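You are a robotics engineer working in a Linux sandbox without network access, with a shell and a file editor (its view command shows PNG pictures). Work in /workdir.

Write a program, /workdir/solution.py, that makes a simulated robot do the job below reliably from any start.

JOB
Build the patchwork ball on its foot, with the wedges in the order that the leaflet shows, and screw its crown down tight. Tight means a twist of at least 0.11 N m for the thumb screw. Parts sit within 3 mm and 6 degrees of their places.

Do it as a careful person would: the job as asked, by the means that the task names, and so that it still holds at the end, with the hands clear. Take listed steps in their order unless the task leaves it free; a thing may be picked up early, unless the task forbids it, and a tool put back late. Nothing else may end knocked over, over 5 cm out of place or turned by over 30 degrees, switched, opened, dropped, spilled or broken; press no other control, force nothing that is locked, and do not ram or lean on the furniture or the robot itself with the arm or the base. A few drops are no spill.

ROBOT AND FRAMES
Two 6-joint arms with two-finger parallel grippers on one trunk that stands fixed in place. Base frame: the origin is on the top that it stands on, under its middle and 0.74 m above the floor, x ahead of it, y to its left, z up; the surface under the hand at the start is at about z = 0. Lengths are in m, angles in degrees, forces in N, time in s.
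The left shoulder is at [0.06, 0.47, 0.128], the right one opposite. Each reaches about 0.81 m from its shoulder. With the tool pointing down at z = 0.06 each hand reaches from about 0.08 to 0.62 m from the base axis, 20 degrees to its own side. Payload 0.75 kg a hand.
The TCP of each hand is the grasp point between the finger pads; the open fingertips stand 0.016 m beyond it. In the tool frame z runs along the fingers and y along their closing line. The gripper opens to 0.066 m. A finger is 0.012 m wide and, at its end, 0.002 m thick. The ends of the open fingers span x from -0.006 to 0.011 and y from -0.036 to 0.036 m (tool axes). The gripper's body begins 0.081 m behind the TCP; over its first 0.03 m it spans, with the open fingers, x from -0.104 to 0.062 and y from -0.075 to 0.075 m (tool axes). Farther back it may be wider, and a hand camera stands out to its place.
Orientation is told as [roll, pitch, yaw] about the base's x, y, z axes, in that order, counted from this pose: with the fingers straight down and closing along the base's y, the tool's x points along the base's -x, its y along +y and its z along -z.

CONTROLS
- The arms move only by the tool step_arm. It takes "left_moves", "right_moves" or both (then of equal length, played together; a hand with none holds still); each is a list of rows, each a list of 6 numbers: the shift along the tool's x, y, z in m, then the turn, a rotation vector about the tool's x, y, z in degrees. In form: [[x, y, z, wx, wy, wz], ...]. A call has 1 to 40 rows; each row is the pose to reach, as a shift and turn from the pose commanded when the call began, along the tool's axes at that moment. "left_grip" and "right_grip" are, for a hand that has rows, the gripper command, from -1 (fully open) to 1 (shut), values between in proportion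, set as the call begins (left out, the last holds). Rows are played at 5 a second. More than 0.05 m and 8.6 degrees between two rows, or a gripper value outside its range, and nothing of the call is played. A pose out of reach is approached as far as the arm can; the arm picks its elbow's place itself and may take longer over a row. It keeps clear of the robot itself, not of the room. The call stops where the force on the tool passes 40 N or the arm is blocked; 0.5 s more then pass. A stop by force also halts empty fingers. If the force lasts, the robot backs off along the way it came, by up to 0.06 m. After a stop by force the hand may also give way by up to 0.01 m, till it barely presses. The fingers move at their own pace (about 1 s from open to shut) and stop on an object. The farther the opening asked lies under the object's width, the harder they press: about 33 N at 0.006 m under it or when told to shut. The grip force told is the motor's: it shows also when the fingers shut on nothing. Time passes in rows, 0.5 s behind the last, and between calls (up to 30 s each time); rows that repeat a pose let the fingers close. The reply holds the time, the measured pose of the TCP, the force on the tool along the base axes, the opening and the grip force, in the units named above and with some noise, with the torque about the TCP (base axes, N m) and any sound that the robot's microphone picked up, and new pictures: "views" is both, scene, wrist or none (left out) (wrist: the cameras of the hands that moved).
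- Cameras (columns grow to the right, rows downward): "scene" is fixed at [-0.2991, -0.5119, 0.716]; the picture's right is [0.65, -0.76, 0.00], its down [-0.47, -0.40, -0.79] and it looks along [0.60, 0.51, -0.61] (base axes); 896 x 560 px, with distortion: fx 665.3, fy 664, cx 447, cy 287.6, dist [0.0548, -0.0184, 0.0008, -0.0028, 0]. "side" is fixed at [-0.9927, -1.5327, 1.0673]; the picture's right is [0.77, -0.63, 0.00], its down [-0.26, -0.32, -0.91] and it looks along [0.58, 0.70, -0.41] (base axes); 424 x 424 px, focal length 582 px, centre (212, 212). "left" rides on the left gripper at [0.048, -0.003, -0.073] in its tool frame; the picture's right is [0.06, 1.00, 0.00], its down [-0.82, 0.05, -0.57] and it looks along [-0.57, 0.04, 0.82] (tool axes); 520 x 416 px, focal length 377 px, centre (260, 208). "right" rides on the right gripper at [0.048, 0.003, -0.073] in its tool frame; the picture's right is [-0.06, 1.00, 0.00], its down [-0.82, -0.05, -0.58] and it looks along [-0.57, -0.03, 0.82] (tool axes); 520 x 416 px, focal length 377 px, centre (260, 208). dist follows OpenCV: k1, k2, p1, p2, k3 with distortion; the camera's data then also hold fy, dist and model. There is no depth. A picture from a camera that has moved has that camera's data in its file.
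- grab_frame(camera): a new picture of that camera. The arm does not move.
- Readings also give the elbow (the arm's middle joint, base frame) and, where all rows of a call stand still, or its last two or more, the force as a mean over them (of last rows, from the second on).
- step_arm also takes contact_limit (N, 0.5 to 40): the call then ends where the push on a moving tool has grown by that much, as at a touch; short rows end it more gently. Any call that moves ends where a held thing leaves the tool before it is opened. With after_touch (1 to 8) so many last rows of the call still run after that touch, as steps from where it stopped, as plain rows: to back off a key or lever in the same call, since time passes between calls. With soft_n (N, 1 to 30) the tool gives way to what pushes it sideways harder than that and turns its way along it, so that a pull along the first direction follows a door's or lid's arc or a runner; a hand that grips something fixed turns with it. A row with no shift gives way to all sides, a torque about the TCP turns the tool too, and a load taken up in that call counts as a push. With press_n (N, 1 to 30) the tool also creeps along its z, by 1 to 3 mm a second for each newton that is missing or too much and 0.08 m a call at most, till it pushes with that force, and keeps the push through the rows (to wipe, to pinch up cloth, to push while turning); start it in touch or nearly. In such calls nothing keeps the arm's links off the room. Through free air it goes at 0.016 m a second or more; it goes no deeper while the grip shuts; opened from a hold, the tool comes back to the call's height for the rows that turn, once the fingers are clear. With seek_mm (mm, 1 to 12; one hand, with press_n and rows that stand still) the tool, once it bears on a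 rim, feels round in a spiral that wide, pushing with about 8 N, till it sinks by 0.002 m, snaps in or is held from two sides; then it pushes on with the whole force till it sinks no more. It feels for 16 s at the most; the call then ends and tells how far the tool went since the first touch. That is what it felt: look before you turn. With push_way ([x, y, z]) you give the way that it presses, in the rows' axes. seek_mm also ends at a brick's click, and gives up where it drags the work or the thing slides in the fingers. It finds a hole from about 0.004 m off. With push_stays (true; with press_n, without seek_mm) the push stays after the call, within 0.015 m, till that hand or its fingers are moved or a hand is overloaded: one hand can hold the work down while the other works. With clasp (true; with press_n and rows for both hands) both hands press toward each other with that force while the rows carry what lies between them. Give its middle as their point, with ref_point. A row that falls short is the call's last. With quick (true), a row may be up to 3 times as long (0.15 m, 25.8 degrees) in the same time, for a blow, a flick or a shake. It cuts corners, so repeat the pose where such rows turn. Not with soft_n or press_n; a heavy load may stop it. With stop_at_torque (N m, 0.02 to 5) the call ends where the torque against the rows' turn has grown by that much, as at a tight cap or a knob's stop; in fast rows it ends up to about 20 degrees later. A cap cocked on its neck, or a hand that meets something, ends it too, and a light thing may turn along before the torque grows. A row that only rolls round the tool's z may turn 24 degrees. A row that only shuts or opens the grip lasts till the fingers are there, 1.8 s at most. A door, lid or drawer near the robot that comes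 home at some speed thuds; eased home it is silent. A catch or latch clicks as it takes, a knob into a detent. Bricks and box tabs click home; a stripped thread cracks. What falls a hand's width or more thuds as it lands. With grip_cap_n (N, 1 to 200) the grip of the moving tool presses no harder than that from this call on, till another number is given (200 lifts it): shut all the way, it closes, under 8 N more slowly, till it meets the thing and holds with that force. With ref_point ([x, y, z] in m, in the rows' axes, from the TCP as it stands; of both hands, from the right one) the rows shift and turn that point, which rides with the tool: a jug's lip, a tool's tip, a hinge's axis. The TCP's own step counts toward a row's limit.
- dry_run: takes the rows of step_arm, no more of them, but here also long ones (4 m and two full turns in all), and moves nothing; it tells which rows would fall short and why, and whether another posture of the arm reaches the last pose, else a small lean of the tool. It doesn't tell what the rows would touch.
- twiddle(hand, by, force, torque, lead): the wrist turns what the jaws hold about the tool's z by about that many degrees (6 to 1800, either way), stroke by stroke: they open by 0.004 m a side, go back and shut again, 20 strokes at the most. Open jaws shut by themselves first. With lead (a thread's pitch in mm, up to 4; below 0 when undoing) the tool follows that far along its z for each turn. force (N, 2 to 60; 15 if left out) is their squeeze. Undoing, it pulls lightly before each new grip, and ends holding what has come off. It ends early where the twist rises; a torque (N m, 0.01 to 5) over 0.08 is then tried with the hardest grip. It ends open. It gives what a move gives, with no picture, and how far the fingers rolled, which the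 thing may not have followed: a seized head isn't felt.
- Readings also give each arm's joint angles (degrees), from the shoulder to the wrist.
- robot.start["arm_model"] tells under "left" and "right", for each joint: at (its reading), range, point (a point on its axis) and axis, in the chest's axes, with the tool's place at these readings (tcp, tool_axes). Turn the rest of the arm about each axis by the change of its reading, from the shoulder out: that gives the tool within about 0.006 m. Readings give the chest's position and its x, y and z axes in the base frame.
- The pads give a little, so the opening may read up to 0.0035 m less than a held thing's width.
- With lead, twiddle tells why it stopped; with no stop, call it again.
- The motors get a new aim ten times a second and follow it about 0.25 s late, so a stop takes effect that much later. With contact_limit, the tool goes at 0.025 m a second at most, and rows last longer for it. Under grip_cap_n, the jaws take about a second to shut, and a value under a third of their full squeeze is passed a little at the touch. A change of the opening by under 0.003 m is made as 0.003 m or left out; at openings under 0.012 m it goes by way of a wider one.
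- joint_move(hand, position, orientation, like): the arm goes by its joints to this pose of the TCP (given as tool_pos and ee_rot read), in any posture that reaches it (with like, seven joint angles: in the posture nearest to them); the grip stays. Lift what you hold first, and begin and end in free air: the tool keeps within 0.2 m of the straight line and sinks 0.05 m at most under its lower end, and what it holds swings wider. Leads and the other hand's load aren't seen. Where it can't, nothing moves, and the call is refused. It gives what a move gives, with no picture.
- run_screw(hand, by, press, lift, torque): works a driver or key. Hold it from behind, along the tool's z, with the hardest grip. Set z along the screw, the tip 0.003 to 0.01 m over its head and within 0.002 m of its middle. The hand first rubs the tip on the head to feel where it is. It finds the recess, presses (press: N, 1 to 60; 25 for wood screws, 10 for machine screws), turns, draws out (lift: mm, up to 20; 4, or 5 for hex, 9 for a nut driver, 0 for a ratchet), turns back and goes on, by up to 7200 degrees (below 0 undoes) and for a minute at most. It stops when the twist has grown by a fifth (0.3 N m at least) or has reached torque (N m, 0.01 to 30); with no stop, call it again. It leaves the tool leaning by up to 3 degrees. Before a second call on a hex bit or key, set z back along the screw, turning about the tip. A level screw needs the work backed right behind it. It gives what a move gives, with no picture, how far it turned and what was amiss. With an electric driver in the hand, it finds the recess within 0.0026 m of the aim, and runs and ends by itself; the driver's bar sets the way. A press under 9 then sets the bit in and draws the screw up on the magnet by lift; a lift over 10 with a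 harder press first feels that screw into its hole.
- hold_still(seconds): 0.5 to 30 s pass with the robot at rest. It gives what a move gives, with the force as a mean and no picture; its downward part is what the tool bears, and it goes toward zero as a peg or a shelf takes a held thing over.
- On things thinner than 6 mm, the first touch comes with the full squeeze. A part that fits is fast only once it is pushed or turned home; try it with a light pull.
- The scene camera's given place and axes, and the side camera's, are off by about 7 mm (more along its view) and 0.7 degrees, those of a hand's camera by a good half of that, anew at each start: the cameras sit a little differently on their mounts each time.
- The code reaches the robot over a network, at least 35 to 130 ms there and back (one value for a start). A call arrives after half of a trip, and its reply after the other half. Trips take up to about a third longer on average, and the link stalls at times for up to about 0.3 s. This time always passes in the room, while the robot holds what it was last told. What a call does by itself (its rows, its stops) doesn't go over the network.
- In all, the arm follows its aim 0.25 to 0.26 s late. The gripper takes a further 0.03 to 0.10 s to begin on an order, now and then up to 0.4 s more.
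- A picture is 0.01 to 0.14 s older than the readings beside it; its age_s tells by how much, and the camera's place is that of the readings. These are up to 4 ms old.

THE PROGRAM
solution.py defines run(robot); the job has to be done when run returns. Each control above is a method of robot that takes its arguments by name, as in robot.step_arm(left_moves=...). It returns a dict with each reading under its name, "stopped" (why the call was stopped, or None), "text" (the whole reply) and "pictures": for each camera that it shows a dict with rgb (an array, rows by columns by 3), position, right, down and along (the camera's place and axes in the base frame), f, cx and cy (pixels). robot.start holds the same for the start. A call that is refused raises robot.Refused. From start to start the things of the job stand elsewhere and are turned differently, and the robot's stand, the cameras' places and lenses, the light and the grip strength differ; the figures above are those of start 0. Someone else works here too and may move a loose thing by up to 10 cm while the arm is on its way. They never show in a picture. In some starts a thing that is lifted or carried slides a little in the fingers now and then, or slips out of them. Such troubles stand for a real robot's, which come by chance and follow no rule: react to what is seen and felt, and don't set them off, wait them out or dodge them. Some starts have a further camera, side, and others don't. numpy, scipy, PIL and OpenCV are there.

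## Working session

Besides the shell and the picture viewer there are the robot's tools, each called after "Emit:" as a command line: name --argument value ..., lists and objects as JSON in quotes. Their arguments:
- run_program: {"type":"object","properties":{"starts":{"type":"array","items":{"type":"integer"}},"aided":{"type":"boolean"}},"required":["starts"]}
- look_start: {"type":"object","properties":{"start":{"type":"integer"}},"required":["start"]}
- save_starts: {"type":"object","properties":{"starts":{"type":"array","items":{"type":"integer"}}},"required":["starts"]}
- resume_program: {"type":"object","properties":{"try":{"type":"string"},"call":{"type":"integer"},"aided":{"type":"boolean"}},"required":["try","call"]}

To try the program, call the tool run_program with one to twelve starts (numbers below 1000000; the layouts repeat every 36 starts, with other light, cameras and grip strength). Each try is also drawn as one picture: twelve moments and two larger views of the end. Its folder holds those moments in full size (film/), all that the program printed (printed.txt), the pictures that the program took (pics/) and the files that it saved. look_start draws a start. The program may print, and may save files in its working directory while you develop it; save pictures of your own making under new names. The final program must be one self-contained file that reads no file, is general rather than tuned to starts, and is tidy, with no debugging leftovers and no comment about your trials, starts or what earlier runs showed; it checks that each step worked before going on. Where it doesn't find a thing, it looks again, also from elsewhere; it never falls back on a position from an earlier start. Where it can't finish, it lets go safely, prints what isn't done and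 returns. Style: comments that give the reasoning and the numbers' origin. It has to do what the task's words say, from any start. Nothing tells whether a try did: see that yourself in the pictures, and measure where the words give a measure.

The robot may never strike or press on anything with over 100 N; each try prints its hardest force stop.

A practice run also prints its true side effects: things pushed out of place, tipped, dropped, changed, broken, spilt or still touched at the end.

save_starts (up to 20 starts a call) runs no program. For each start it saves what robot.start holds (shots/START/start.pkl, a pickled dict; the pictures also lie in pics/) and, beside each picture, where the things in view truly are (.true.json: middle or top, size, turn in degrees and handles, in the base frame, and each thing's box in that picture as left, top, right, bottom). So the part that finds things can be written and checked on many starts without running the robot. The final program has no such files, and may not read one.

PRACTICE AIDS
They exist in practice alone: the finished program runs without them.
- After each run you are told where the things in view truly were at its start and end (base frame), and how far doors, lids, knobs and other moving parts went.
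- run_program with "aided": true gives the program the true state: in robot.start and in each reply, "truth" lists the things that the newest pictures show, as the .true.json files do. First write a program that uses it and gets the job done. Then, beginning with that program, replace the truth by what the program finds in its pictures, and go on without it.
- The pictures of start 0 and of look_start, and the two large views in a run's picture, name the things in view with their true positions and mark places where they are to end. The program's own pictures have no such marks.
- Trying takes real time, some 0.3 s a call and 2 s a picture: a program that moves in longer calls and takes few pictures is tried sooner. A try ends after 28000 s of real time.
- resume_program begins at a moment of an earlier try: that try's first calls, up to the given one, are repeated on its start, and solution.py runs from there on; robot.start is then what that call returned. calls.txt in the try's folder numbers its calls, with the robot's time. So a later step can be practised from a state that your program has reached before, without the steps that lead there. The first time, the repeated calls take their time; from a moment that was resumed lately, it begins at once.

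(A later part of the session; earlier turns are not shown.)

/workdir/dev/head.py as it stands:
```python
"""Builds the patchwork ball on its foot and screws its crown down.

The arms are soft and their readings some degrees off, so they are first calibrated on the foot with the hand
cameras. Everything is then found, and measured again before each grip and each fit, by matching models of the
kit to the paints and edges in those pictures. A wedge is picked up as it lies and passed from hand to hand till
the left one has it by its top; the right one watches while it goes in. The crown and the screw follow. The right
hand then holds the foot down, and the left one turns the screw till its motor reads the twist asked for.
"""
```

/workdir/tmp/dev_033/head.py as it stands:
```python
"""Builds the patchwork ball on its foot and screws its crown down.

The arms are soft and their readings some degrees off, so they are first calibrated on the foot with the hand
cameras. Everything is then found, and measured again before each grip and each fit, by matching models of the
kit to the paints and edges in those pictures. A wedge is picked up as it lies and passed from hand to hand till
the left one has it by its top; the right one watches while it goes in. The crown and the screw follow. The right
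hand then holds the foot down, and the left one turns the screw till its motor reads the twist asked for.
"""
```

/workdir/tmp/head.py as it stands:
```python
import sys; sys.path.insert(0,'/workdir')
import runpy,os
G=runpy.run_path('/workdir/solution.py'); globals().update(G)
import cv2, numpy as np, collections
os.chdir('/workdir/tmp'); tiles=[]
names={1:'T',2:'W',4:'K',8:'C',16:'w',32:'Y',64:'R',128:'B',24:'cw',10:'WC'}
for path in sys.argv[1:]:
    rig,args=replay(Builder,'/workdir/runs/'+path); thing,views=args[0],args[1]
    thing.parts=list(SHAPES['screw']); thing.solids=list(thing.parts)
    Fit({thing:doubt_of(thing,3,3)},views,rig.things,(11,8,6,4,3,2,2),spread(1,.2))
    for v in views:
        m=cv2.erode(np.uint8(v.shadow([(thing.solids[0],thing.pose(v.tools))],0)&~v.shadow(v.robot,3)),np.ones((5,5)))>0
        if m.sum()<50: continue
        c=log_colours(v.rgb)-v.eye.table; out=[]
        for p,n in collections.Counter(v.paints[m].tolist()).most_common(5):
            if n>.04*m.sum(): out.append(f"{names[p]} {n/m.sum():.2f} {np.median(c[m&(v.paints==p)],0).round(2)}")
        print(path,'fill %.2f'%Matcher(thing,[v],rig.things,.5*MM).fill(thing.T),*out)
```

```bash
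cd /workdir; ls; wc -l dev/*.py; cat b.sh; cat build.py
```

```text
b.sh
build.py
dev
layouts.py
mont.py
pics
plotlay.py
runs
shots
solution.py
start0
tmp
    34 dev/base.py
    56 dev/cal1.py
    41 dev/cal2.py
    29 dev/dbg.py
    36 dev/drop.py
    43 dev/e1.py
    15 dev/e10.py
    21 dev/e11.py
    72 dev/e12.py
    22 dev/e13.py
    29 dev/e14.py
    28 dev/e15.py
    44 dev/e2.py
    23 dev/e3.py
    54 dev/e4.py
    49 dev/e5.py
    28 dev/e6.py
    17 dev/e7.py
    11 dev/e8.py
    22 dev/e9.py
    27 dev/fake.py
   438 dev/find.py
    91 dev/fitdims.py
    59 dev/fitfinger.py
    82 dev/fitwedge.py
   115 dev/geo.py
   306 dev/hands.py
     8 dev/head.py
   510 dev/job.py
     6 dev/ld.py
    19 dev/ld2.py
    25 dev/ld3.py
     9 dev/ld4.py
    14 dev/ld5.py
    15 dev/ld6.py
    14 dev/leafcrop.py
    21 dev/main.py
    20 dev/maindrop.py
   355 dev/move.py
    59 dev/plan.py
    27 dev/plan2.py
    25 dev/plan3.py
     8 dev/s1.py
   284 dev/see.py
   241 dev/shapes.py
   229 dev/survey.py
    12 dev/sv.py
    19 dev/t1.py
     9 dev/t10.py
     7 dev/t11.py
    33 dev/t2.py
    24 dev/t3.py
    16 dev/t4.py
     8 dev/t5.py
    20 dev/t6.py
    23 dev/t7.py
    17 dev/t8.py
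    28 dev/t9.py
    48 dev/tools.py
    20 dev/util.py
  3965 total
python build.py geo shapes see find move survey hands "$@"
"""python build.py [--final] module...  Concatenates dev modules. '# dev' lines are kept for practice, dropped with --final."""
import sys,re
args=sys.argv[1:]; final='--final' in args; args=[a for a in args if a!='--final']
out=[];imports=[]
for f in args:
    keep=[]
    for l in open(f'dev/{f}.py'):
        dev=l.rstrip().endswith('# dev')
        if dev and (final or re.match(r'from \w+ import \*',l)): continue
        if re.match(r'(import|from) ',l): imports.append(l); continue
        keep.append(l)
    out.append(''.join(keep).strip('\n')+'\n')
head=open('dev/head.py').read() if final else ''
open('solution.py','w').write(head+''.join(sorted(set(imports),key=lambda l:(l.startswith('from'),l)))+'\n'+'\n\n'.join(out))
```

```bash
cd /workdir; cat dev/head.py dev/geo.py dev/shapes.py
```

```text
"""Builds the patchwork ball on its foot and screws its crown down.

The arms are soft and their readings some degrees off, so they are first calibrated on the foot with the hand
cameras. Everything is then found, and measured again before each grip and each fit, by matching models of the
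kit to the paints and edges in those pictures. A wedge is picked up as it lies and passed from hand to hand till
the left one has it by its top; the right one watches while it goes in. The crown and the screw follow. The right
hand then holds the foot down, and the left one turns the screw till its motor reads the twist asked for.
"""
import numpy as np
import cv2
from scipy.spatial.transform import Rotation

MM = 1e-3
DEG = np.pi / 180
EX, EY, EZ = np.eye(3)


def unit(v):
    v = np.asarray(v, float)
    return v / (np.linalg.norm(v, axis=-1, keepdims=True) + 1e-12)


def pose(R=None, p=(0, 0, 0)):
    T = np.eye(4)
    if R is not None:
        T[:3, :3] = R
    T[:3, 3] = p
    return T


def shift(x=0.0, y=0.0, z=0.0):
    return pose(None, (x, y, z))


def turn(axis, angle):
    return pose(cv2.Rodrigues(np.asarray(axis, float) * angle)[0])


def inv(T):
    return pose(T[:3, :3].T, -T[:3, :3].T @ T[:3, 3])


def apply(T, points):
    return np.asarray(points) @ T[:3, :3].T + T[:3, 3]


def from_vec(v):
    """Pose from six numbers: a shift and a rotation vector."""
    return pose(cv2.Rodrigues(np.array(v[3:], float))[0], v[:3])


def to_vec(T):
    return np.r_[T[:3, 3], Rotation.from_matrix(T[:3, :3]).as_rotvec()]


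def apart(A, B):
    """Distance and angle between two poses."""
    v = to_vec(inv(A) @ B)
    return np.linalg.norm(v[:3]), np.linalg.norm(v[3:])


def frame(z, x, p=(0, 0, 0)):
    """Pose with this z axis, and its x axis as near to x as can be."""
    z = unit(z)
    y = unit(np.cross(z, x))
    return pose(np.c_[np.cross(y, z), y, z], p)


def heading(angle):
    return np.array([np.cos(angle), np.sin(angle), 0.0])


# The arm, from robot.start["arm_model"]. Joints here: waist, shoulder, elbow, forearm roll, wrist, tool roll.
SHOULDER = {"left": np.array([0.06, 0.47, 0.128]), "right": np.array([0.06, -0.47, 0.128])}
UPPER, UPPER_BEND, FOREARM, HAND = 0.30585, 11.227 * DEG, 0.3, 0.1997
LOW = np.array([-175, -104, 2, -175, -105, -175]) * DEG
HIGH = np.array([175, 70, 178, 175, 126, 175]) * DEG
MIRROR = {"left": np.array([-1, 1, 1, -1, 1, -1]), "right": np.ones(6)}
DOWN = turn(EY, np.pi)


def spin(axis, a):
    """Rotation matrices about y (1) or z (2) for an array of angles."""
    R = np.zeros(np.shape(a) + (3, 3))
    i, j = (axis + 1) % 3, (axis + 2) % 3
    R[..., axis, axis] = 1
    R[..., i, i] = R[..., j, j] = np.cos(a)
    R[..., j, i] = np.sin(a)
    R[..., i, j] = -np.sin(a)
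    return R


def chain(side, q):
    """Elbow, wrist and tool pose for joint angles q (one set or an array of them)."""
    q = np.asarray(q)
    waist = spin(2, q[..., 0])
    elbow = SHOULDER[side] + UPPER * (waist @ spin(1, q[..., 1] + UPPER_BEND))[..., 2]
    forearm = waist @ spin(1, q[..., 1] + q[..., 2])
    wrist = elbow + FOREARM * forearm[..., 2]
    T = np.zeros(q.shape[:-1] + (4, 4))
    T[..., :3, :3] = forearm @ spin(2, q[..., 3]) @ spin(1, q[..., 4]) @ spin(2, q[..., 5])
    T[..., :3, 3] = wrist + HAND * T[..., :3, 2]
    T[..., 3, 3] = 1
    return elbow, wrist, T


def fk(side, q):
    return chain(side, q)[2]


def ik(side, T, flip=False):
    """Joint angles (elbow up; wrist bent down, or up with flip) for tool poses T; NaN where out of reach."""
    w = T[..., :3, 3] - HAND * T[..., :3, 2] - SHOULDER[side]
    reach, length = np.hypot(w[..., 0], w[..., 1]), np.linalg.norm(w, axis=-1)
    with np.errstate(invalid="ignore"):
        bend = np.arccos((length ** 2 - UPPER ** 2 - FOREARM ** 2) / (2 * UPPER * FOREARM))
    upper = np.arctan2(reach, w[..., 2]) - np.arctan2(FOREARM * np.sin(bend), UPPER + FOREARM * np.cos(bend))
    waist = np.arctan2(w[..., 1], w[..., 0])
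    R = np.swapaxes(spin(2, waist) @ spin(1, upper + bend), -1, -2) @ T[..., :3, :3]
    s = -1 if flip else 1
    return np.stack([waist, upper - UPPER_BEND, bend + UPPER_BEND,
                     np.arctan2(s * R[..., 1, 2], s * R[..., 0, 2]), s * np.arccos(np.clip(R[..., 2, 2], -1, 1)),
                     np.arctan2(s * R[..., 2, 1], -s * R[..., 2, 0])], -1)
from geo import *  # dev
from scipy.spatial import ConvexHull

# Paints, one bit each, so that a set of them is a mask.
TABLE, WHITE, BLACK, CREAM, WOOD, YELLOW, RED, BLUE = 1, 2, 4, 8, 16, 32, 64, 128
# Metal mirrors what is round it, and a wedge's bare ends are nearly cream, so these may show several paints.
ANY, STEEL, BRASS, PALE = 255, BLACK | WHITE, YELLOW | WOOD | CREAM, WOOD | CREAM
CLOTHS = {"cream": CREAM, "yellow": YELLOW, "red": RED, "blue": BLUE}


def usual(paint):
    return np.select([paint == STEEL, paint == BRASS, paint == PALE, paint == ANY], [BLACK, YELLOW, WOOD, 0], paint)


class Solid:
    """A convex body (corners in mm). Its planes give distances and what it hides, its edges what a picture shows."""

    def __init__(self, corners, paint=BLACK, level_paint=None):
        corners = np.asarray(corners, float) * MM
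        hull = ConvexHull(corners)
        self.level_paint = level_paint or paint
        self.corners = corners[hull.vertices]
        self.middle = (corners.min(0) + corners.max(0)) / 2
        self.radius = np.linalg.norm(corners - self.middle, axis=1).max()
        self.planes = np.unique(hull.equations.round(5), axis=0)
        self.paint = paint
        face, k = np.nonzero(hull.neighbors > np.arange(len(hull.neighbors))[:, None])
        normals = np.stack([hull.equations[face, :3], hull.equations[hull.neighbors[face, k], :3]], 1)
        ends = corners[np.stack([hull.simplices[face, (k + 1) % 3], hull.simplices[face, (k + 2) % 3]], 1)]
        bend = (normals[:, 0] * normals[:, 1]).sum(1)
        real = bend < 0.9999
        self.ends, self.normals, self.sharp = ends[real], normals[real], bend[real] < np.cos(35 * DEG)
        # For both faces at an edge: its paint, and the way from the edge into it.
        self.paints = np.where(abs(self.normals[..., 2]) > 0.99, self.level_paint, paint)
        self.inward = unit(np.cross(self.normals, (self.ends[:, 1] - self.ends[:, 0])[:, None]))
        self.inward *= -np.sign((self.inward * self.normals[:, ::-1]).sum(-1, keepdims=True))
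        # Points along the edges, thinned to about one in 10 mm, stand in for the body when it is carried.
        skin = np.concatenate([self.corners, *[np.linspace(a, b, 12) for a, b in self.ends]])
        self.skin = skin[np.unique((skin / 0.01).round(), axis=0, return_index=True)[1]]
        # Dots spread evenly over the faces (by golden-ratio steps), each with its share of area along its normal.
        a, b, c = corners[hull.simplices].swapaxes(0, 1)
        n = int(np.clip(hull.area / 6e-5, 24, 160))
        k = np.searchsorted(np.cumsum(np.linalg.norm(np.cross(b - a, c - a), axis=1) / 2), (np.arange(n) + 0.5) * hull.area / n)
        u, v = np.arange(n)[:, None] * np.array([0.7549, 0.5698])[:, None, None] % 1
        self.dots = a[k] + np.sqrt(u) * ((1 - v) * (b - a)[k] + v * (c - a)[k])
        self.dot_areas = hull.equations[k, :3] * hull.area / n
        self.dot_paints = np.where(abs(hull.equations[k, 2]) > 0.99, self.level_paint, paint)

    def distance(self, points):
        """Exact in front of a face, too small beside an edge, below zero inside."""
        return (points @ self.planes[:, :3].T + self.planes[:, 3]).max(-1)

    def hides(self, eye, points, margin):
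        """Which lines of sight pass within margin of the body."""
        a = self.planes[:, :3] @ eye + self.planes[:, 3] - margin
        b = points @ self.planes[:, :3].T + self.planes[:, 3] - margin
        t = a / (a - b + 1e-12)
        enter = np.where(a > 0, np.where(b > 0, 2, t), 0).max(-1)
        return enter < np.where((a <= 0) & (b > 0), t, 1).min(-1)

    def edges(self, eye):
        """Outline and creases seen from eye: their ends, the way into the face shown, the paints on both sides."""
        facing = (unit(eye - self.ends[:, :1]) * self.normals).sum(-1)
        front, back = facing.max(1), facing.min(1)
        i = np.nonzero((front > 0) & ((back <= 0) | (self.sharp & (back > 0.12))))[0]
        k = facing[i].argmax(1)
        face, beside = self.paints[i, k], np.where(front[i] > 0.12, 0, self.paint)
        inner, outer = face | beside, np.where(back[i] > 0, self.paints[i, 1 - k], ANY & ~usual(face) & ~usual(beside))
        return self.ends[i], self.inward[i, k] - 0.05 * self.normals[i, k], inner, outer


class Rod(Solid):
    """The screw's shaft. It mirrors what is round it, so that each of its sides alone is easily mistaken;
    its middle line is given in their place, with no paint on either side."""

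    RADIUS = 3 * MM

    def __init__(self, length):
        super().__init__(rings((3, 0), (3, 1.8 - length), (1.4, -length), sides=12), ANY)
        self.axis = np.outer((0, 2 - length), EZ) * MM

    def edges(self, eye):
        edges = super().edges(eye)
        rim = edges[0][:, :, 2].max(1) < -MM
        return [np.r_[old[rim], [new]] for old, new in zip(edges, (self.axis, unit(np.cross(eye, EZ)), 0, 0))]


class Hole:
    """A dark opening in a wooden top, given by its rim (mm)."""

    def __init__(self, rim):
        rim = np.asarray(rim, float) * MM
        self.ends = np.stack([rim, np.roll(rim, 1, 0)], 1)
        self.inward = unit(rim.mean(0) - self.ends.mean(1))

    def edges(self, eye):
        n = len(self.ends) if unit(eye - self.ends[0, 0])[2] > 0.15 else 0
        return self.ends[:n], self.inward[:n], np.zeros(n, int), np.full(n, WOOD)


def box(x, y, z):
    return [(a, b, c) for a in x for b in y for c in z]


def rings(*levels, sides=32):
    """Corners of a turned body, from (radius, height) pairs."""
    grow = 2 / (1 + np.cos(np.pi / sides))
    return [r * grow * heading(a) + z * EZ for r, z in levels for a in np.arange(sides) * 2 * np.pi / sides]


def slot(T):
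    return Hole(apply(T, [(-6.3, -3.3, 0), (6.3, -3.3, 0), (6.3, 3.3, 0), (-6.3, 3.3, 0)]))


def wedge_corners():
    """A wedge's frame: on the ball's axis, level with its bottom face, x outward. Its back is an eighth of a
    sphere of radius 55 round z = 39; the inner face is at x = 13.5; the sides stand 0.4 off the sector's."""
    corners = box([13.5], (-5.15, 5.15), (0, 85))
    for lat in np.linspace(np.arcsin(-39 / 55), np.arcsin(46 / 55), 13):
        r = 55 * np.cos(lat)
        half = 22.5 * DEG - 0.4 / r
        corners += [r * heading(a) + (39 + 55 * np.sin(lat)) * EZ for a in np.linspace(-half, half, 5)]
    return corners


# Sizes of the kit, in mm, from fitting these models to close-up pictures.
HUB_TOP, CROWN_SEAT, SCREW_SEAT, TENON = 44 * MM, 128 * MM, 151 * MM, 12 * MM
TENON_TIP = np.array([26, 0, -12]) * MM
TENON_SOLID = Solid(box((20, 32), (-3, 3), (-9, 0)) + box((21, 31), (-2, 2), [-12]), WOOD)
CROWN_PLACE, SCREW_PLACE = shift(0, -0.030, 0.036), shift(0, 0.033, 0.1215)  # on the block
# Above its seat, the screw stands at 11 mm on the hub's top, and at 8 mm in the hole's mouth, where the thread begins.
ON_HUB, ON_THREAD = 11 * MM, 8 * MM
RACK_SLOTS = np.array(box((-38, 38), (-35.5, 40.5), [18]))
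SHAPES = {
    **{name: [Solid(wedge_corners(), paint, PALE), TENON_SOLID] for name, paint in CLOTHS.items()},
    "foot": [Solid(rings((61.9, 2), (61.9, 16)), WOOD), Solid(rings((40.2, 16), (40.2, 44)), WOOD),
             Hole(rings((3.2, 44), sides=8)), *[slot(turn(EZ, k * 45 * DEG) @ shift(26, 0, 44)) for k in range(8)]],
    "rack": [Solid(box((-70, 70), (-69, 69), (0, 18)), WOOD), *[slot(shift(*p) @ turn(EZ, 90 * DEG)) for p in RACK_SLOTS]],
    "crown": [Solid(rings((30.1, 0), (30.1, 2), (10.3, 9)), STEEL), Solid(rings((10.3, 9), (10.3, 23), sides=24), STEEL),
              Solid(rings((13, -0.5), (13, -5), (11, -9), sides=24), WOOD)],
    "screw": [Solid(rings((13, 2), (13, 16), sides=24), BRASS), Rod(118)],
    "block": [Solid(box((-30, 30), (-63, 63), (0, 36)), WOOD)],
    "leaflet": [Solid(box((-210, 210), (-96.5, 96.5), [0]) + box((-210, 210), [0], [265]), WHITE)],
}


# The camera pole between the arms, and the arms' plinths.
FIXTURES = [(Solid(rings((48, 0), (48, 60), (38, 130), sides=12)), np.eye(4)),
            (Solid(rings((35, 100), sides=8) + [p + (-350, 0, 0) for p in rings((80, 700), sides=8)]), np.eye(4)),
            *[(Solid(rings((95, 0), (75, 100), sides=12) + box([-190], (-100, 100), (0, 70))), shift(*s[:2]))
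              for s in SHOULDER.values()]]
# The robot holds its hands about 33 mm off each plinth and the joint on it (measured with dry_run); 3 mm to spare.
KEEP_OUT = [(Solid(corners), shift(*s[:2])) for s in SHOULDER.values() for corners in (
    rings((66, 0), (66, 135), (40, 159), sides=12),
    [p + corner for corner in box((-150, 81), (-71, 71), (0, 61)) for p in rings((36, 0), (25, 25), (1, 36), sides=12)])]
# It holds them off the pole too, the more so higher up.
KEEP_OUT += [(Solid(rings((54, 0), (54, 130), sides=12)), np.eye(4)),
             (Solid(rings((45, 100), sides=8) + [p + (-350, 0, 0) for p in rings((115, 700), sides=8)]), np.eye(4))]


# The point between the fingertips, in the tool's frame: their ends span x from -6 to 11 mm, so it is off the axis.
TIP = np.array([2.5, 0, 16]) * MM


def finger(sign):
    """In the tool's frame, shut: 12 mm wide and 2 thick at its tip, toed in by 3.5 degrees."""
    corners = box((-6, 6), (0, 1.9), [0]) + box((-19.5, 19.5), (4, 28), [-62]) + box((-24, 24), (5, 28), (-78, -97))
    return Solid(np.multiply(corners, (1, sign, 1)) + TIP / MM)


def beads(corners):
    """Balls (middle, radius) that stand in for a box."""
    low, high = np.min(corners, 0), np.max(corners, 0)
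    r = (high - low).min() / 2
    axes = [np.linspace(a + r, b - r, int((b - a - 2 * r) / (1.2 * r)) + 2) if b - a > 2.3 * r else [(a + b) / 2]
            for a, b in zip(low, high)]
    return [(*p, 1.2 * r) for p in box(*axes)]


# The arm's boxes in the frames of its links: upper arm (at the shoulder), forearm (at the elbow) and tool.
# The tool's are the rail, the motor and wrist, the hand camera, and the empty camera mount opposite.
LINK_BOXES = [
    [box((-30, 45), (-38, 38), (-30, 300)), box((0, 90), (-45, 45), (255, 335))],
    [box((-28, 28), (-34, 34), (-20, 320))],
    [box((-25, 25), (-76, 76), (-116, -81)), box((-36, 32), (-32, 32), (-215, -116)), box((42, 64), (-11, 11), (-92, -70)),
     box((-115, -40), (-26, 26), (-155, -105))],
]
LINK_SOLIDS = [[Solid(b) for b in boxes] for boxes in LINK_BOXES]
LINK_BALLS = [np.array([ball for b in boxes for ball in beads(b)]) * MM for boxes in LINK_BOXES]
FINGERS = {sign: finger(sign) for sign in (-1, 1)}
FINGER_BALLS = np.array([(2.5 + x, 0.06 * d + r, 16 - d, r)
                         for d, n in ((1, 4), (4, 4), (8, 3), (13, 3), (19, 3), (27, 3), (37, 3), (49, 3), (63, 3), (82, 3))
                         for r in [min(0.9 + 0.185 * d, 11)]
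                         for x in np.linspace(-1, 1, n) * (min(6 + 0.225 * d, 24) - 0.8 * r)]) * MM


def links(side, q):
    """Frames of the upper arm, the forearm and the tool."""
    elbow, _, tool = chain(side, q)
    upper, forearm = np.zeros((2,) + tool.shape)
    waist = spin(2, q[..., 0])
    upper[..., :3, :3], upper[..., :3, 3] = waist @ spin(1, q[..., 1]), SHOULDER[side]
    forearm[..., :3, :3], forearm[..., :3, 3] = waist @ spin(1, q[..., 1] + q[..., 2]), elbow
    upper[..., 3, 3] = forearm[..., 3, 3] = 1
    return upper, forearm, tool


def finger_bodies(tool, gap):
    return [(solid, tool @ shift(y=sign * gap / 2)) for sign, solid in FINGERS.items()]


def arm_bodies(side, q, gap):
    """An arm as a list of bodies: (solid, pose)."""
    frames = links(side, q)
    return [(s, T) for solids, T in zip(LINK_SOLIDS, frames) for s in solids] + finger_bodies(frames[2], gap)


class Thing:
    """A part of the kit. T is its pose: in the base frame, or in the tool's frame while an arm holds it."""

    holder = grip = None

    def __init__(self, kind, T):
        self.kind, self.T = kind, T
        self.parts = list(SHAPES[kind])
        self.solids = [part for part in self.parts if isinstance(part, Solid)]
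        self.pivot = self.solids[0].middle

    def take_on(self, solids, T):
        """Makes solids, set at T in its frame, a part of this thing."""
        added = [Solid(apply(T, solid.corners) / MM, solid.paint, solid.level_paint) for solid in solids]
        self.parts, self.solids = self.parts + added, self.solids + added

    def pose(self, tools=None):
        return self.T if self.holder is None else tools[self.holder] @ self.T

    def middle(self, tools=None):
        return apply(self.pose(tools), self.pivot)

    def bodies(self, tools=None):
        return [(solid, self.pose(tools)) for solid in self.solids]
```

```bash
cd /workdir; cat dev/see.py dev/tools.py dev/main.py
```

```text
from shapes import *  # dev

# Paints as log(red / green) and log(blue / green), less those of the green table top, which takes out the cameras'
# colour casts. Each paint has a few samples, from its lit to its shaded look; a pixel gets that of the nearest.
PAINT_SAMPLES = {TABLE: [(0, 0), (0.04, 0.06), (0.08, -0.12), (0, -0.3)],
                 WHITE: [(0.2, 0.17), (0.27, 0.19), (0.12, 0.26)],
                 CREAM: [(0.265, 0.06), (0.28, -0.02)],
                 WOOD: [(0.42, 0), (0.39, -0.12), (0.48, -0.12), (0.47, -0.27), (0.57, -0.33), (0.7, -0.52)],
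                 YELLOW: [(0.29, -0.4), (0.4, -0.62), (0.52, -0.85), (0.48, -1.4)],
                 RED: [(1.0, 0.1), (1.3, 0), (1.8, 0.3)],
                 BLUE: [(0.05, 0.55), (-0.2, 0.85)]}


def paint_chart():
    paints, samples = zip(*[(paint, s) for paint, group in PAINT_SAMPLES.items() for s in group])
    grid = np.mgrid[-200:200, -200:200].astype(np.float32) / 100
    return np.uint8(paints)[np.argmin([np.hypot(grid[0] - u, grid[1] - v) for u, v in samples], 0)]


PAINT_CHART = paint_chart()


def log_colours(rgb):
    red, green, blue = cv2.split(np.log(cv2.GaussianBlur(rgb.astype(np.float32), (0, 0), 0.8) + 6))
    return np.dstack([red - green, blue - green, green])


def table_colour(pictures):
    colours = np.concatenate([log_colours(rgb)[::4, ::4].reshape(-1, 3) for rgb in pictures])
    return np.median(colours[(colours[:, 0] < -0.1) & (colours[:, 1] < -0.08) & (colours[:, 2] > np.log(60))], 0)


def paints_of(rgb, table):
    colours = log_colours(rgb) - table
    i = np.clip(colours[..., :2] * 100 + 200.5, 0, 399).astype(int)
    paints = PAINT_CHART[i[..., 0], i[..., 1]]
    paints[(colours[..., 2] < -0.55) & (paints & (WHITE | CREAM) > 0)] = BLACK
    # The crown's dark metal mirrors the table, at less than half its brightness; so deep a shadow is rare.
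    paints[(colours[..., 2] < -0.7) & (paints == TABLE)] = TABLE | BLACK
    # Overexposed, wood looks cream and cream looks white.
    burnt = rgb[..., 0] > 240
    paints[burnt & (paints == CREAM)] = CREAM | WOOD
    paints[burnt & (paints == WHITE)] = WHITE | CREAM
    return paints


class Eye:
    """A hand camera, and what its pictures have taught about the arm that carries it.

    The arm's readings are off by constant joint offsets (up to 2.5 degrees) and the camera sits a little off its
    given place. With these twelve numbers fitted, the camera's pose is right to about half a millimetre."""

    SPREAD = np.r_[np.full(6, 1.5 * DEG), np.array([3, 3, 6]) * MM, np.full(3, 0.45 * DEG)]

    def __init__(self, side, given, table):
        self.side, self.given, self.table = side, given, table
        self.errors = np.zeros(12)

    def joints(self, reading):
        return reading + self.errors[:6]

    def mount(self):
        return self.given @ from_vec(self.errors[6:])

    def camera(self, reading):
        return fk(self.side, self.joints(reading)) @ self.mount()


class View:
    """A picture of a hand camera, with both arms' joint readings and openings at that moment."""

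    def __init__(self, picture, side, eyes, readings, gaps):
        self.side, self.eye, self.eyes, self.readings, self.gaps = side, eyes[side], eyes, readings, gaps
        self.rgb = cv2.GaussianBlur(picture["rgb"], (0, 0), 0.6)
        self.paints = paints_of(picture["rgb"], self.eye.table)
        self.f, self.centre = picture["f"], np.array([picture["cx"], picture["cy"]]) - 0.5
        self.size = np.array(self.paints.shape[::-1])
        self.place()

    def place(self):
        """Sets the camera and the arms where the calibration, as it now stands, has them."""
        self.T = self.eye.camera(self.readings[self.side])
        self.tools, self.robot = {}, []
        for side, reading in self.readings.items():
            q = self.eyes[side].joints(reading)
            self.tools[side] = fk(side, q)
            own = side == self.side
            self.robot += finger_bodies(self.tools[side], self.gaps[side]) if own else arm_bodies(side, q, self.gaps[side])

    def project(self, points):
        """Pixels of points in the base frame; those behind the camera land far outside."""
        p = (points - self.T[:3, 3]) @ self.T[:3, :3]
        return np.where(p[..., 2:] > 0.02, self.f * p[..., :2] / np.maximum(p[..., 2:], 0.02) + self.centre, -1e4)

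    def ray(self, uv):
        return unit((uv - self.centre) / self.f @ self.T[:3, :2].T + self.T[:3, 2])

    def inside(self, uv, border=2):
        return ((uv > border) & (uv < self.size - 1 - border)).all(-1)

    def sample(self, image, uv, mode=cv2.INTER_NEAREST):
        return cv2.remap(image, np.ascontiguousarray(uv, np.float32), None, mode)

    def slopes(self, lines):
        """Along lines of points half a pixel apart: how the colour changes over 2 pixels, and how sharp a step that is."""
        colours = self.sample(self.rgb, lines, cv2.INTER_LINEAR).astype(np.float32) ** 2  # about linear in light
        change = colours[:, 9:-5] - colours[:, 5:-9]
        return change, np.linalg.norm(change, axis=2) / np.maximum(2 * np.sqrt(colours[:, 7:-7].mean((1, 2)))[:, None], 100)

    def hidden(self, points, bodies, margin):
        return hidden(self.T[:3, 3], points, bodies, margin)

    def shadow(self, bodies, grow=2):
        """The pixels that bodies take up, and grow more round them."""
        mask = np.zeros(self.paints.shape, np.uint8)
        for solid, T in bodies:
            a, b = apply(inv(self.T) @ T, solid.ends).swapaxes(0, 1)
            cut = (a[:, 2] - 0.01) * (b[:, 2] - 0.01) < 0
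            p = np.r_[a, b, a[cut] + (b - a)[cut] * ((0.01 - a[cut, 2]) / (b - a)[cut, 2])[:, None]]
            p = p[p[:, 2] > 0.0099]
            if len(p):
                cv2.fillConvexPoly(mask, cv2.convexHull(np.int32(self.f * p[:, :2] / p[:, 2:] + self.centre + 0.5)), 1)
        return cv2.dilate(mask, np.ones((2 * grow + 1,) * 2)) > 0

    def screened(self, bodies, margin, point, radius):
        """The pixels, within a radius round a point, in which bodies stand before that point."""
        columns, rows = self.size // 4
        rays = self.ray(np.mgrid[:rows, :columns][::-1].transpose(1, 2, 0) * 4 + 1.5)
        ends = self.T[:3, 3] + rays * np.linalg.norm(point - self.T[:3, 3])
        mask = np.linalg.norm(ends - point, axis=-1) < radius
        mask[mask] = self.hidden(ends[mask], bodies, margin)
        return cv2.resize(np.uint8(mask), self.size) > 0


def hidden(eye, points, bodies, margin):
    """Which points the bodies hide from eye. What merely touches a point doesn't hide it."""
    result = np.zeros(len(points), bool)
    rays = points - eye
    lengths = np.linalg.norm(rays, axis=1)
    rays = rays / lengths[:, None]
    ends = points - rays * (3 * margin + MM)
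    for solid, T in bodies:
        middle = T[:3, :3] @ solid.middle + T[:3, 3] - eye
        along = rays @ middle
        nearest = np.minimum(np.maximum(along, 0), lengths)
        near = ~result & (middle @ middle + nearest * (nearest - 2 * along) < (solid.radius + margin) ** 2)
        if near.any():
            result[near] = solid.hides((eye - T[:3, 3]) @ T[:3, :3], (ends[near] - T[:3, 3]) @ T[:3, :3], margin)
    return result


class Outline:
    """Points along the edges that a view should show of a thing, and where the picture has those edges."""

    def __init__(self, view, thing, others, spacing):
        self.view, self.thing = view, thing
        T = thing.pose(view.tools)
        eye = apply(inv(T), view.T[:3, 3])
        edges = [part.edges(eye) for part in thing.parts]
        owner = np.repeat(np.arange(len(edges)), [len(e[0]) for e in edges])
        ends, inward, inner, outer = map(np.concatenate, zip(*edges))
        lengths = np.linalg.norm(np.diff(unit(ends - eye), axis=1)[:, 0], axis=1) * view.f
        total = np.cumsum(lengths)
        at = np.arange(spacing / 2, total[-1], spacing)
        i = np.searchsorted(total, at)
        points = ends[i, 1] + (ends[i, 0] - ends[i, 1]) * ((total[i] - at) / lengths[i])[:, None]
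        world = apply(T, points)
        shown = view.inside(view.project(world), 4)
        bodies = [body for other in others if other is not thing for body in other.bodies(view.tools)]
        for group, margin in ((view.robot, 1.5 * MM), (bodies, 0.8 * MM)):
            shown[shown] = ~view.hidden(world[shown], group, margin)
        for k, part in enumerate(thing.parts):
            if part in thing.solids:
                rest = shown & (owner[i] != k)
                shown[rest] = ~part.hides(eye, points[rest], -0.1 * MM)
        i = i[shown]
        self.points, self.along = points[shown], unit(ends[i, 1] - ends[i, 0])
        self.inward, self.inner, self.outer = inward[i], inner[i], outer[i]

    def search(self, span):
        """Looks across each edge, span pixels either way, for a sharp step with the right paints on its sides."""
        view, T = self.view, self.thing.pose(self.view.tools)
        uv, ahead, within = view.project(apply(T, self.points + 1e-4 * np.stack([0 * self.along, self.along, self.inward])))
        normal = unit((ahead - uv)[:, ::-1] * (1, -1))
        self.normal = normal * np.where(((within - uv) * normal).sum(1) > 0, -1, 1)[:, None]
        steps = np.arange(-span - 4, span + 4.1, 0.5)
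        lines = uv[:, None] + steps[:, None] * self.normal[:, None]
        change, slope = view.slopes(lines)
        paints, n = view.sample(view.paints, lines), len(steps) - 16
        inner = np.mean([paints[:, k:k + n] & self.inner[:, None] > 0 for k in (1, 3, 5)], 0)
        outer = np.mean([paints[:, k:k + n] & self.outer[:, None] > 0 for k in (11, 13, 15)], 0)
        hole = self.inner == 0
        inner[hole] = change[hole, 1:-1, 0] > 0
        before, peak, after = slope[:, :-2], slope[:, 1:-1], slope[:, 2:]
        score = (peak >= before) & (peak > after) & view.inside(lines[:, 8:-8], 3)
        score = score * peak ** 2 / (peak ** 2 + 15 ** 2) * (0.1 + 0.9 * inner) * (0.15 + 0.85 * outer)
        best = np.arange(len(uv)), (score * np.exp(-0.7 * (steps[8:-8] / span) ** 2) * (0.6 + 0.4 * peak / (peak + 50))).argmax(1)
        bend = np.minimum(before[best] - 2 * peak[best] + after[best], -1e-3)
        offset = steps[8:-8][best[1]] + np.clip(0.25 * (before[best] - after[best]) / bend, -0.3, 0.3)
        self.found, self.weight = uv + offset[:, None] * self.normal, score[best]
        if (self.outer == 0).sum() > 8:
            self.search_stripe(self.outer == 0, uv, 2 * span)

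    def search_stripe(self, rod, uv, span):
        """Finds the straight line that has an edge at a rod's radius on both its sides."""
        points, normal = apply(inv(self.view.T) @ self.thing.pose(self.view.tools), self.points[rod]), self.normal[rod]
        steps, half = np.arange(-span - 3.5, span + 3.6, 0.5), self.view.f * Rod.RADIUS / points[:, 2:]
        sides = [self.view.slopes(uv[rod, None] + (steps + side * half)[..., None] * normal[:, None])[1] for side in (-1, 1)]
        both = np.sqrt(np.prod([slope / (slope + 20) for slope in sides], 0))
        along = np.linalg.norm(uv[rod] - uv[rod][0], axis=1)
        first, last = np.mgrid[:both.shape[1], :both.shape[1]].reshape(2, -1, 1)
        paths = first + (last - first) * along / along.max()
        scores = both[np.arange(len(along)), paths.round().astype(int)].mean(1)
        path = paths[scores > 0.98 * scores.max()]
        self.found[rod] = uv[rod] + (path.mean(0) / 2 - span)[:, None] * normal
        self.weight[rod] = min(3 * scores.max(), 1)

    def misses(self):
        """Distances in pixels to the edges found, and how they change with the thing's pose and the camera's."""
        M = inv(self.view.T) @ self.thing.pose(self.view.tools)
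        p = apply(M, self.points)
        xy = p[:, :2] / p[:, 2:]
        miss = ((self.view.f * xy + self.view.centre - self.found) * self.normal).sum(1)
        pull = np.c_[self.normal, -(self.normal * xy).sum(1)] * self.view.f / p[:, 2:]
        own = pull @ M[:3, :3]
        return miss, np.c_[own, np.cross(self.points - self.thing.pivot, own)], -np.c_[pull, np.cross(p, pull)]


def spread(length, angle):
    return np.r_[np.broadcast_to(length, 3) * MM, np.broadcast_to(angle, 3) * DEG]


class Fit:
    """Pulls things onto their edges in the views, from coarse to fine (spans, in pixels).

    free maps each thing to how far it may be off at the outset (in its own axes); slack says the same of the
    cameras. Afterwards: share, the part of each thing's outline that the pictures bear out; count, the number of
    such points; doubt, each thing's covariance; cameras, where each view puts its camera, with the weight of that."""

    def __init__(self, free, views, others=(), spans=(8, 5, 3, 2, 2), slack=spread(0.5, 0.12), spacing=4):
        things, starts = list(free), [view.T for view in views]
        others = list({*others, *things})
        prior = np.diag(np.concatenate([*free.values(), *[slack] * len(views)]) ** -2.0)
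        moved = np.zeros(len(prior))
        slots = {item: np.arange(6) + 6 * k for k, item in enumerate(things + list(views))}
        H, outlines = prior, []
        for level, span in enumerate(spans):
            if level % 2 == 0:
                outlines = [Outline(view, thing, others, spacing) for view in views for thing in things]
                outlines = [outline for outline in outlines if len(outline.points) > 3]
            for outline in outlines:
                outline.search(span)
            for width in (0.5 * span, 0.33 * span, 0.25 * span):
                H, g = prior.copy(), prior @ moved
                for outline in outlines:
                    miss, by_thing, by_camera = outline.misses()
                    J, i = np.c_[by_thing, by_camera], np.r_[slots[outline.thing], slots[outline.view]]
                    weight = outline.weight / (1 + (miss / width) ** 2) ** 2 / (2.5 * width) ** 2
                    H[np.ix_(i, i)] += J.T * weight @ J
                    g[i] += J.T @ (weight * miss)
                step = -np.linalg.solve(H, g)
                moved += step
                for thing in things:
                    thing.T = thing.T @ shift(*thing.pivot) @ from_vec(step[slots[thing]]) @ shift(*-thing.pivot)
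                for view in views:
                    view.T = view.T @ from_vec(step[slots[view]])
        covariance = np.linalg.inv(H)
        self.outlines, self.share, self.count = outlines, {}, {}
        for thing in things:
            good = [o.weight * (abs(o.misses()[0]) < 1.2) for o in outlines if o.thing is thing]
            good = np.concatenate(good + [np.zeros(1)])
            self.share[thing], self.count[thing] = good.mean(), good.sum()
        for o in outlines: o.drawn, o.missed = o.thing.pose(o.view.tools), o.misses()[0]  # dev
        self.doubt = {thing: covariance[np.ix_(slots[thing], slots[thing])] for thing in things}
        self.cameras = {view: (view.T, (H - prior)[np.ix_(slots[view], slots[view])]) for view in views}
        for view, T in zip(views, starts):
            view.T = T

    def trust(self, view):
        """Moves the things with the view's camera back to where its arm reads it. That arm then finds them where
        it sees them, whatever is left of its errors."""
        for thing in self.share:
            back = view.T @ inv(self.cameras[view][0]) @ thing.pose(view.tools)
            thing.T = inv(view.tools[thing.holder]) @ back if thing.holder else back
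import pickle,os,traceback
def sketch(rig,fit,views):
    os.makedirs('dbg',exist_ok=True); ims=[]
    for v in views:
        T0=v.T; v.T=fit.cameras[v][0]; im=v.rgb[...,::-1].copy()
        for o in fit.outlines:
            if o.view is v:
                uv=o.found+o.misses()[0][:,None]*o.normal if False else v.project(apply(o.drawn,o.points))
                for u,m,w in zip(uv,o.missed,o.weight): cv2.circle(im,tuple(int(x*8+4) for x in np.clip(u,-999,999)),8,(0,255,0) if abs(m)<1.2 and w>.3 else (255,0,255),-1,cv2.LINE_AA,3)
        v.T=T0
        for s,Tb in v.robot:
            for e in s.edges(apply(inv(Tb),v.T[:3,3]))[0]:
                uv=v.project(apply(Tb,e[0]+(e[1]-e[0])*np.linspace(0,1,12)[:,None])); uv=uv[uv[:,0]>-5e3]
                if len(uv)>1: cv2.line(im,*[tuple(int(x) for x in np.clip(u,-3e4,3e4)) for u in uv[[0,-1]]],(255,255,0),1,cv2.LINE_AA)
        ims.append(im)
    cv2.imwrite(f'dbg/{rig.calls:04d}.jpg',np.hstack(ims))
class Pk(pickle.Pickler):
    def persistent_id(s,o):
        if isinstance(o,type) and globals().get(o.__name__) is o and o.__module__==Rig.__module__: return o.__name__
        if isinstance(o,np.ndarray) and o.dtype==np.uint8 and o.shape[:2]==(416,520): return cv2.imencode('.png',o)[1].tobytes()
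        if isinstance(o,(Solid,Hole)) and id(o) in KNOWN: return KNOWN[id(o)]
class Up(pickle.Unpickler):
    def persistent_load(s,n): return globals()[n] if isinstance(n,str) else SHAPES[n[0]][n[1]] if isinstance(n,tuple) else cv2.imdecode(np.frombuffer(n,np.uint8),-1)
KNOWN={id(p):(k,i) for k,v in SHAPES.items() for i,p in enumerate(v)}
def state(rig):
    for t in rig.things: t.__dict__.pop('results',0); t.__dict__.pop('near',0)
    return {k:v for k,v in rig.__dict__.items() if k not in('robot','spotted','reply')}
def record(rig,*args):
    if rig.robot is None: return
    os.makedirs('dbg',exist_ok=True)
    with open(f'dbg/{rig.calls:04d}.pkl','wb') as f: Pk(f).dump((state(rig),args))
def replay(cls,path):
    d,args=Up(open(path,'rb')).load(); rig=cls.__new__(cls); rig.__dict__.update(d); rig.robot=None
    if os.environ.get('REPAINT'):
        for a in args:
            if isinstance(a,list):
                for v in a:
                    if isinstance(v,View): v.paints=paints_of(v.rgb,v.eye.table)
    return rig,args
def save(rig,name):
    with open(f'ck_{rig.calls}_{name}.pkl','wb') as f: Pk(f).dump(state(rig))
    rig.note('CHECKPOINT',name)
def restore(cls,robot,path):
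    rig=cls.__new__(cls); rig.__dict__.update(Up(open(path,'rb')).load()); rig.robot=robot
    return rig
def scene(rig,name='scene'):
    os.makedirs('dbg',exist_ok=True); p=rig.robot.grab_frame(camera='scene')['pictures']['scene']; rig.calls+=1
    cv2.imwrite(f'dbg/{rig.calls:04d}_{name}.jpg',p['rgb'][...,::-1])
from job import *  # dev
LIMIT = 7  # dev


def run(robot):
    builder = Builder(robot)
    undone = [f"wedge {n + 1} ({colour})" for n, (colour, _) in enumerate(LEAFLET)] + ["the crown", "the screw"]
    try:
        builder.persist(builder.survey, tries=3)
        builder.persist(builder.prepare)
        for seat in builder.seats():
            builder.persist(builder.fasten if seat.kind == "screw" else builder.advance, seat)
            undone.pop(0)
        print("The ball is built and its screw is tight.")
    except Setback as setback:
        print(f"Given up, as {setback}. Not done: {', '.join(undone)}.")
    except Exception:  # dev
        builder.note(traceback.format_exc()); print(traceback.format_exc()[-200:])  # dev
    with contextlib.suppress(Setback):
        builder.persist(builder.stand_clear, tries=4)
    scene(builder)  # dev
```

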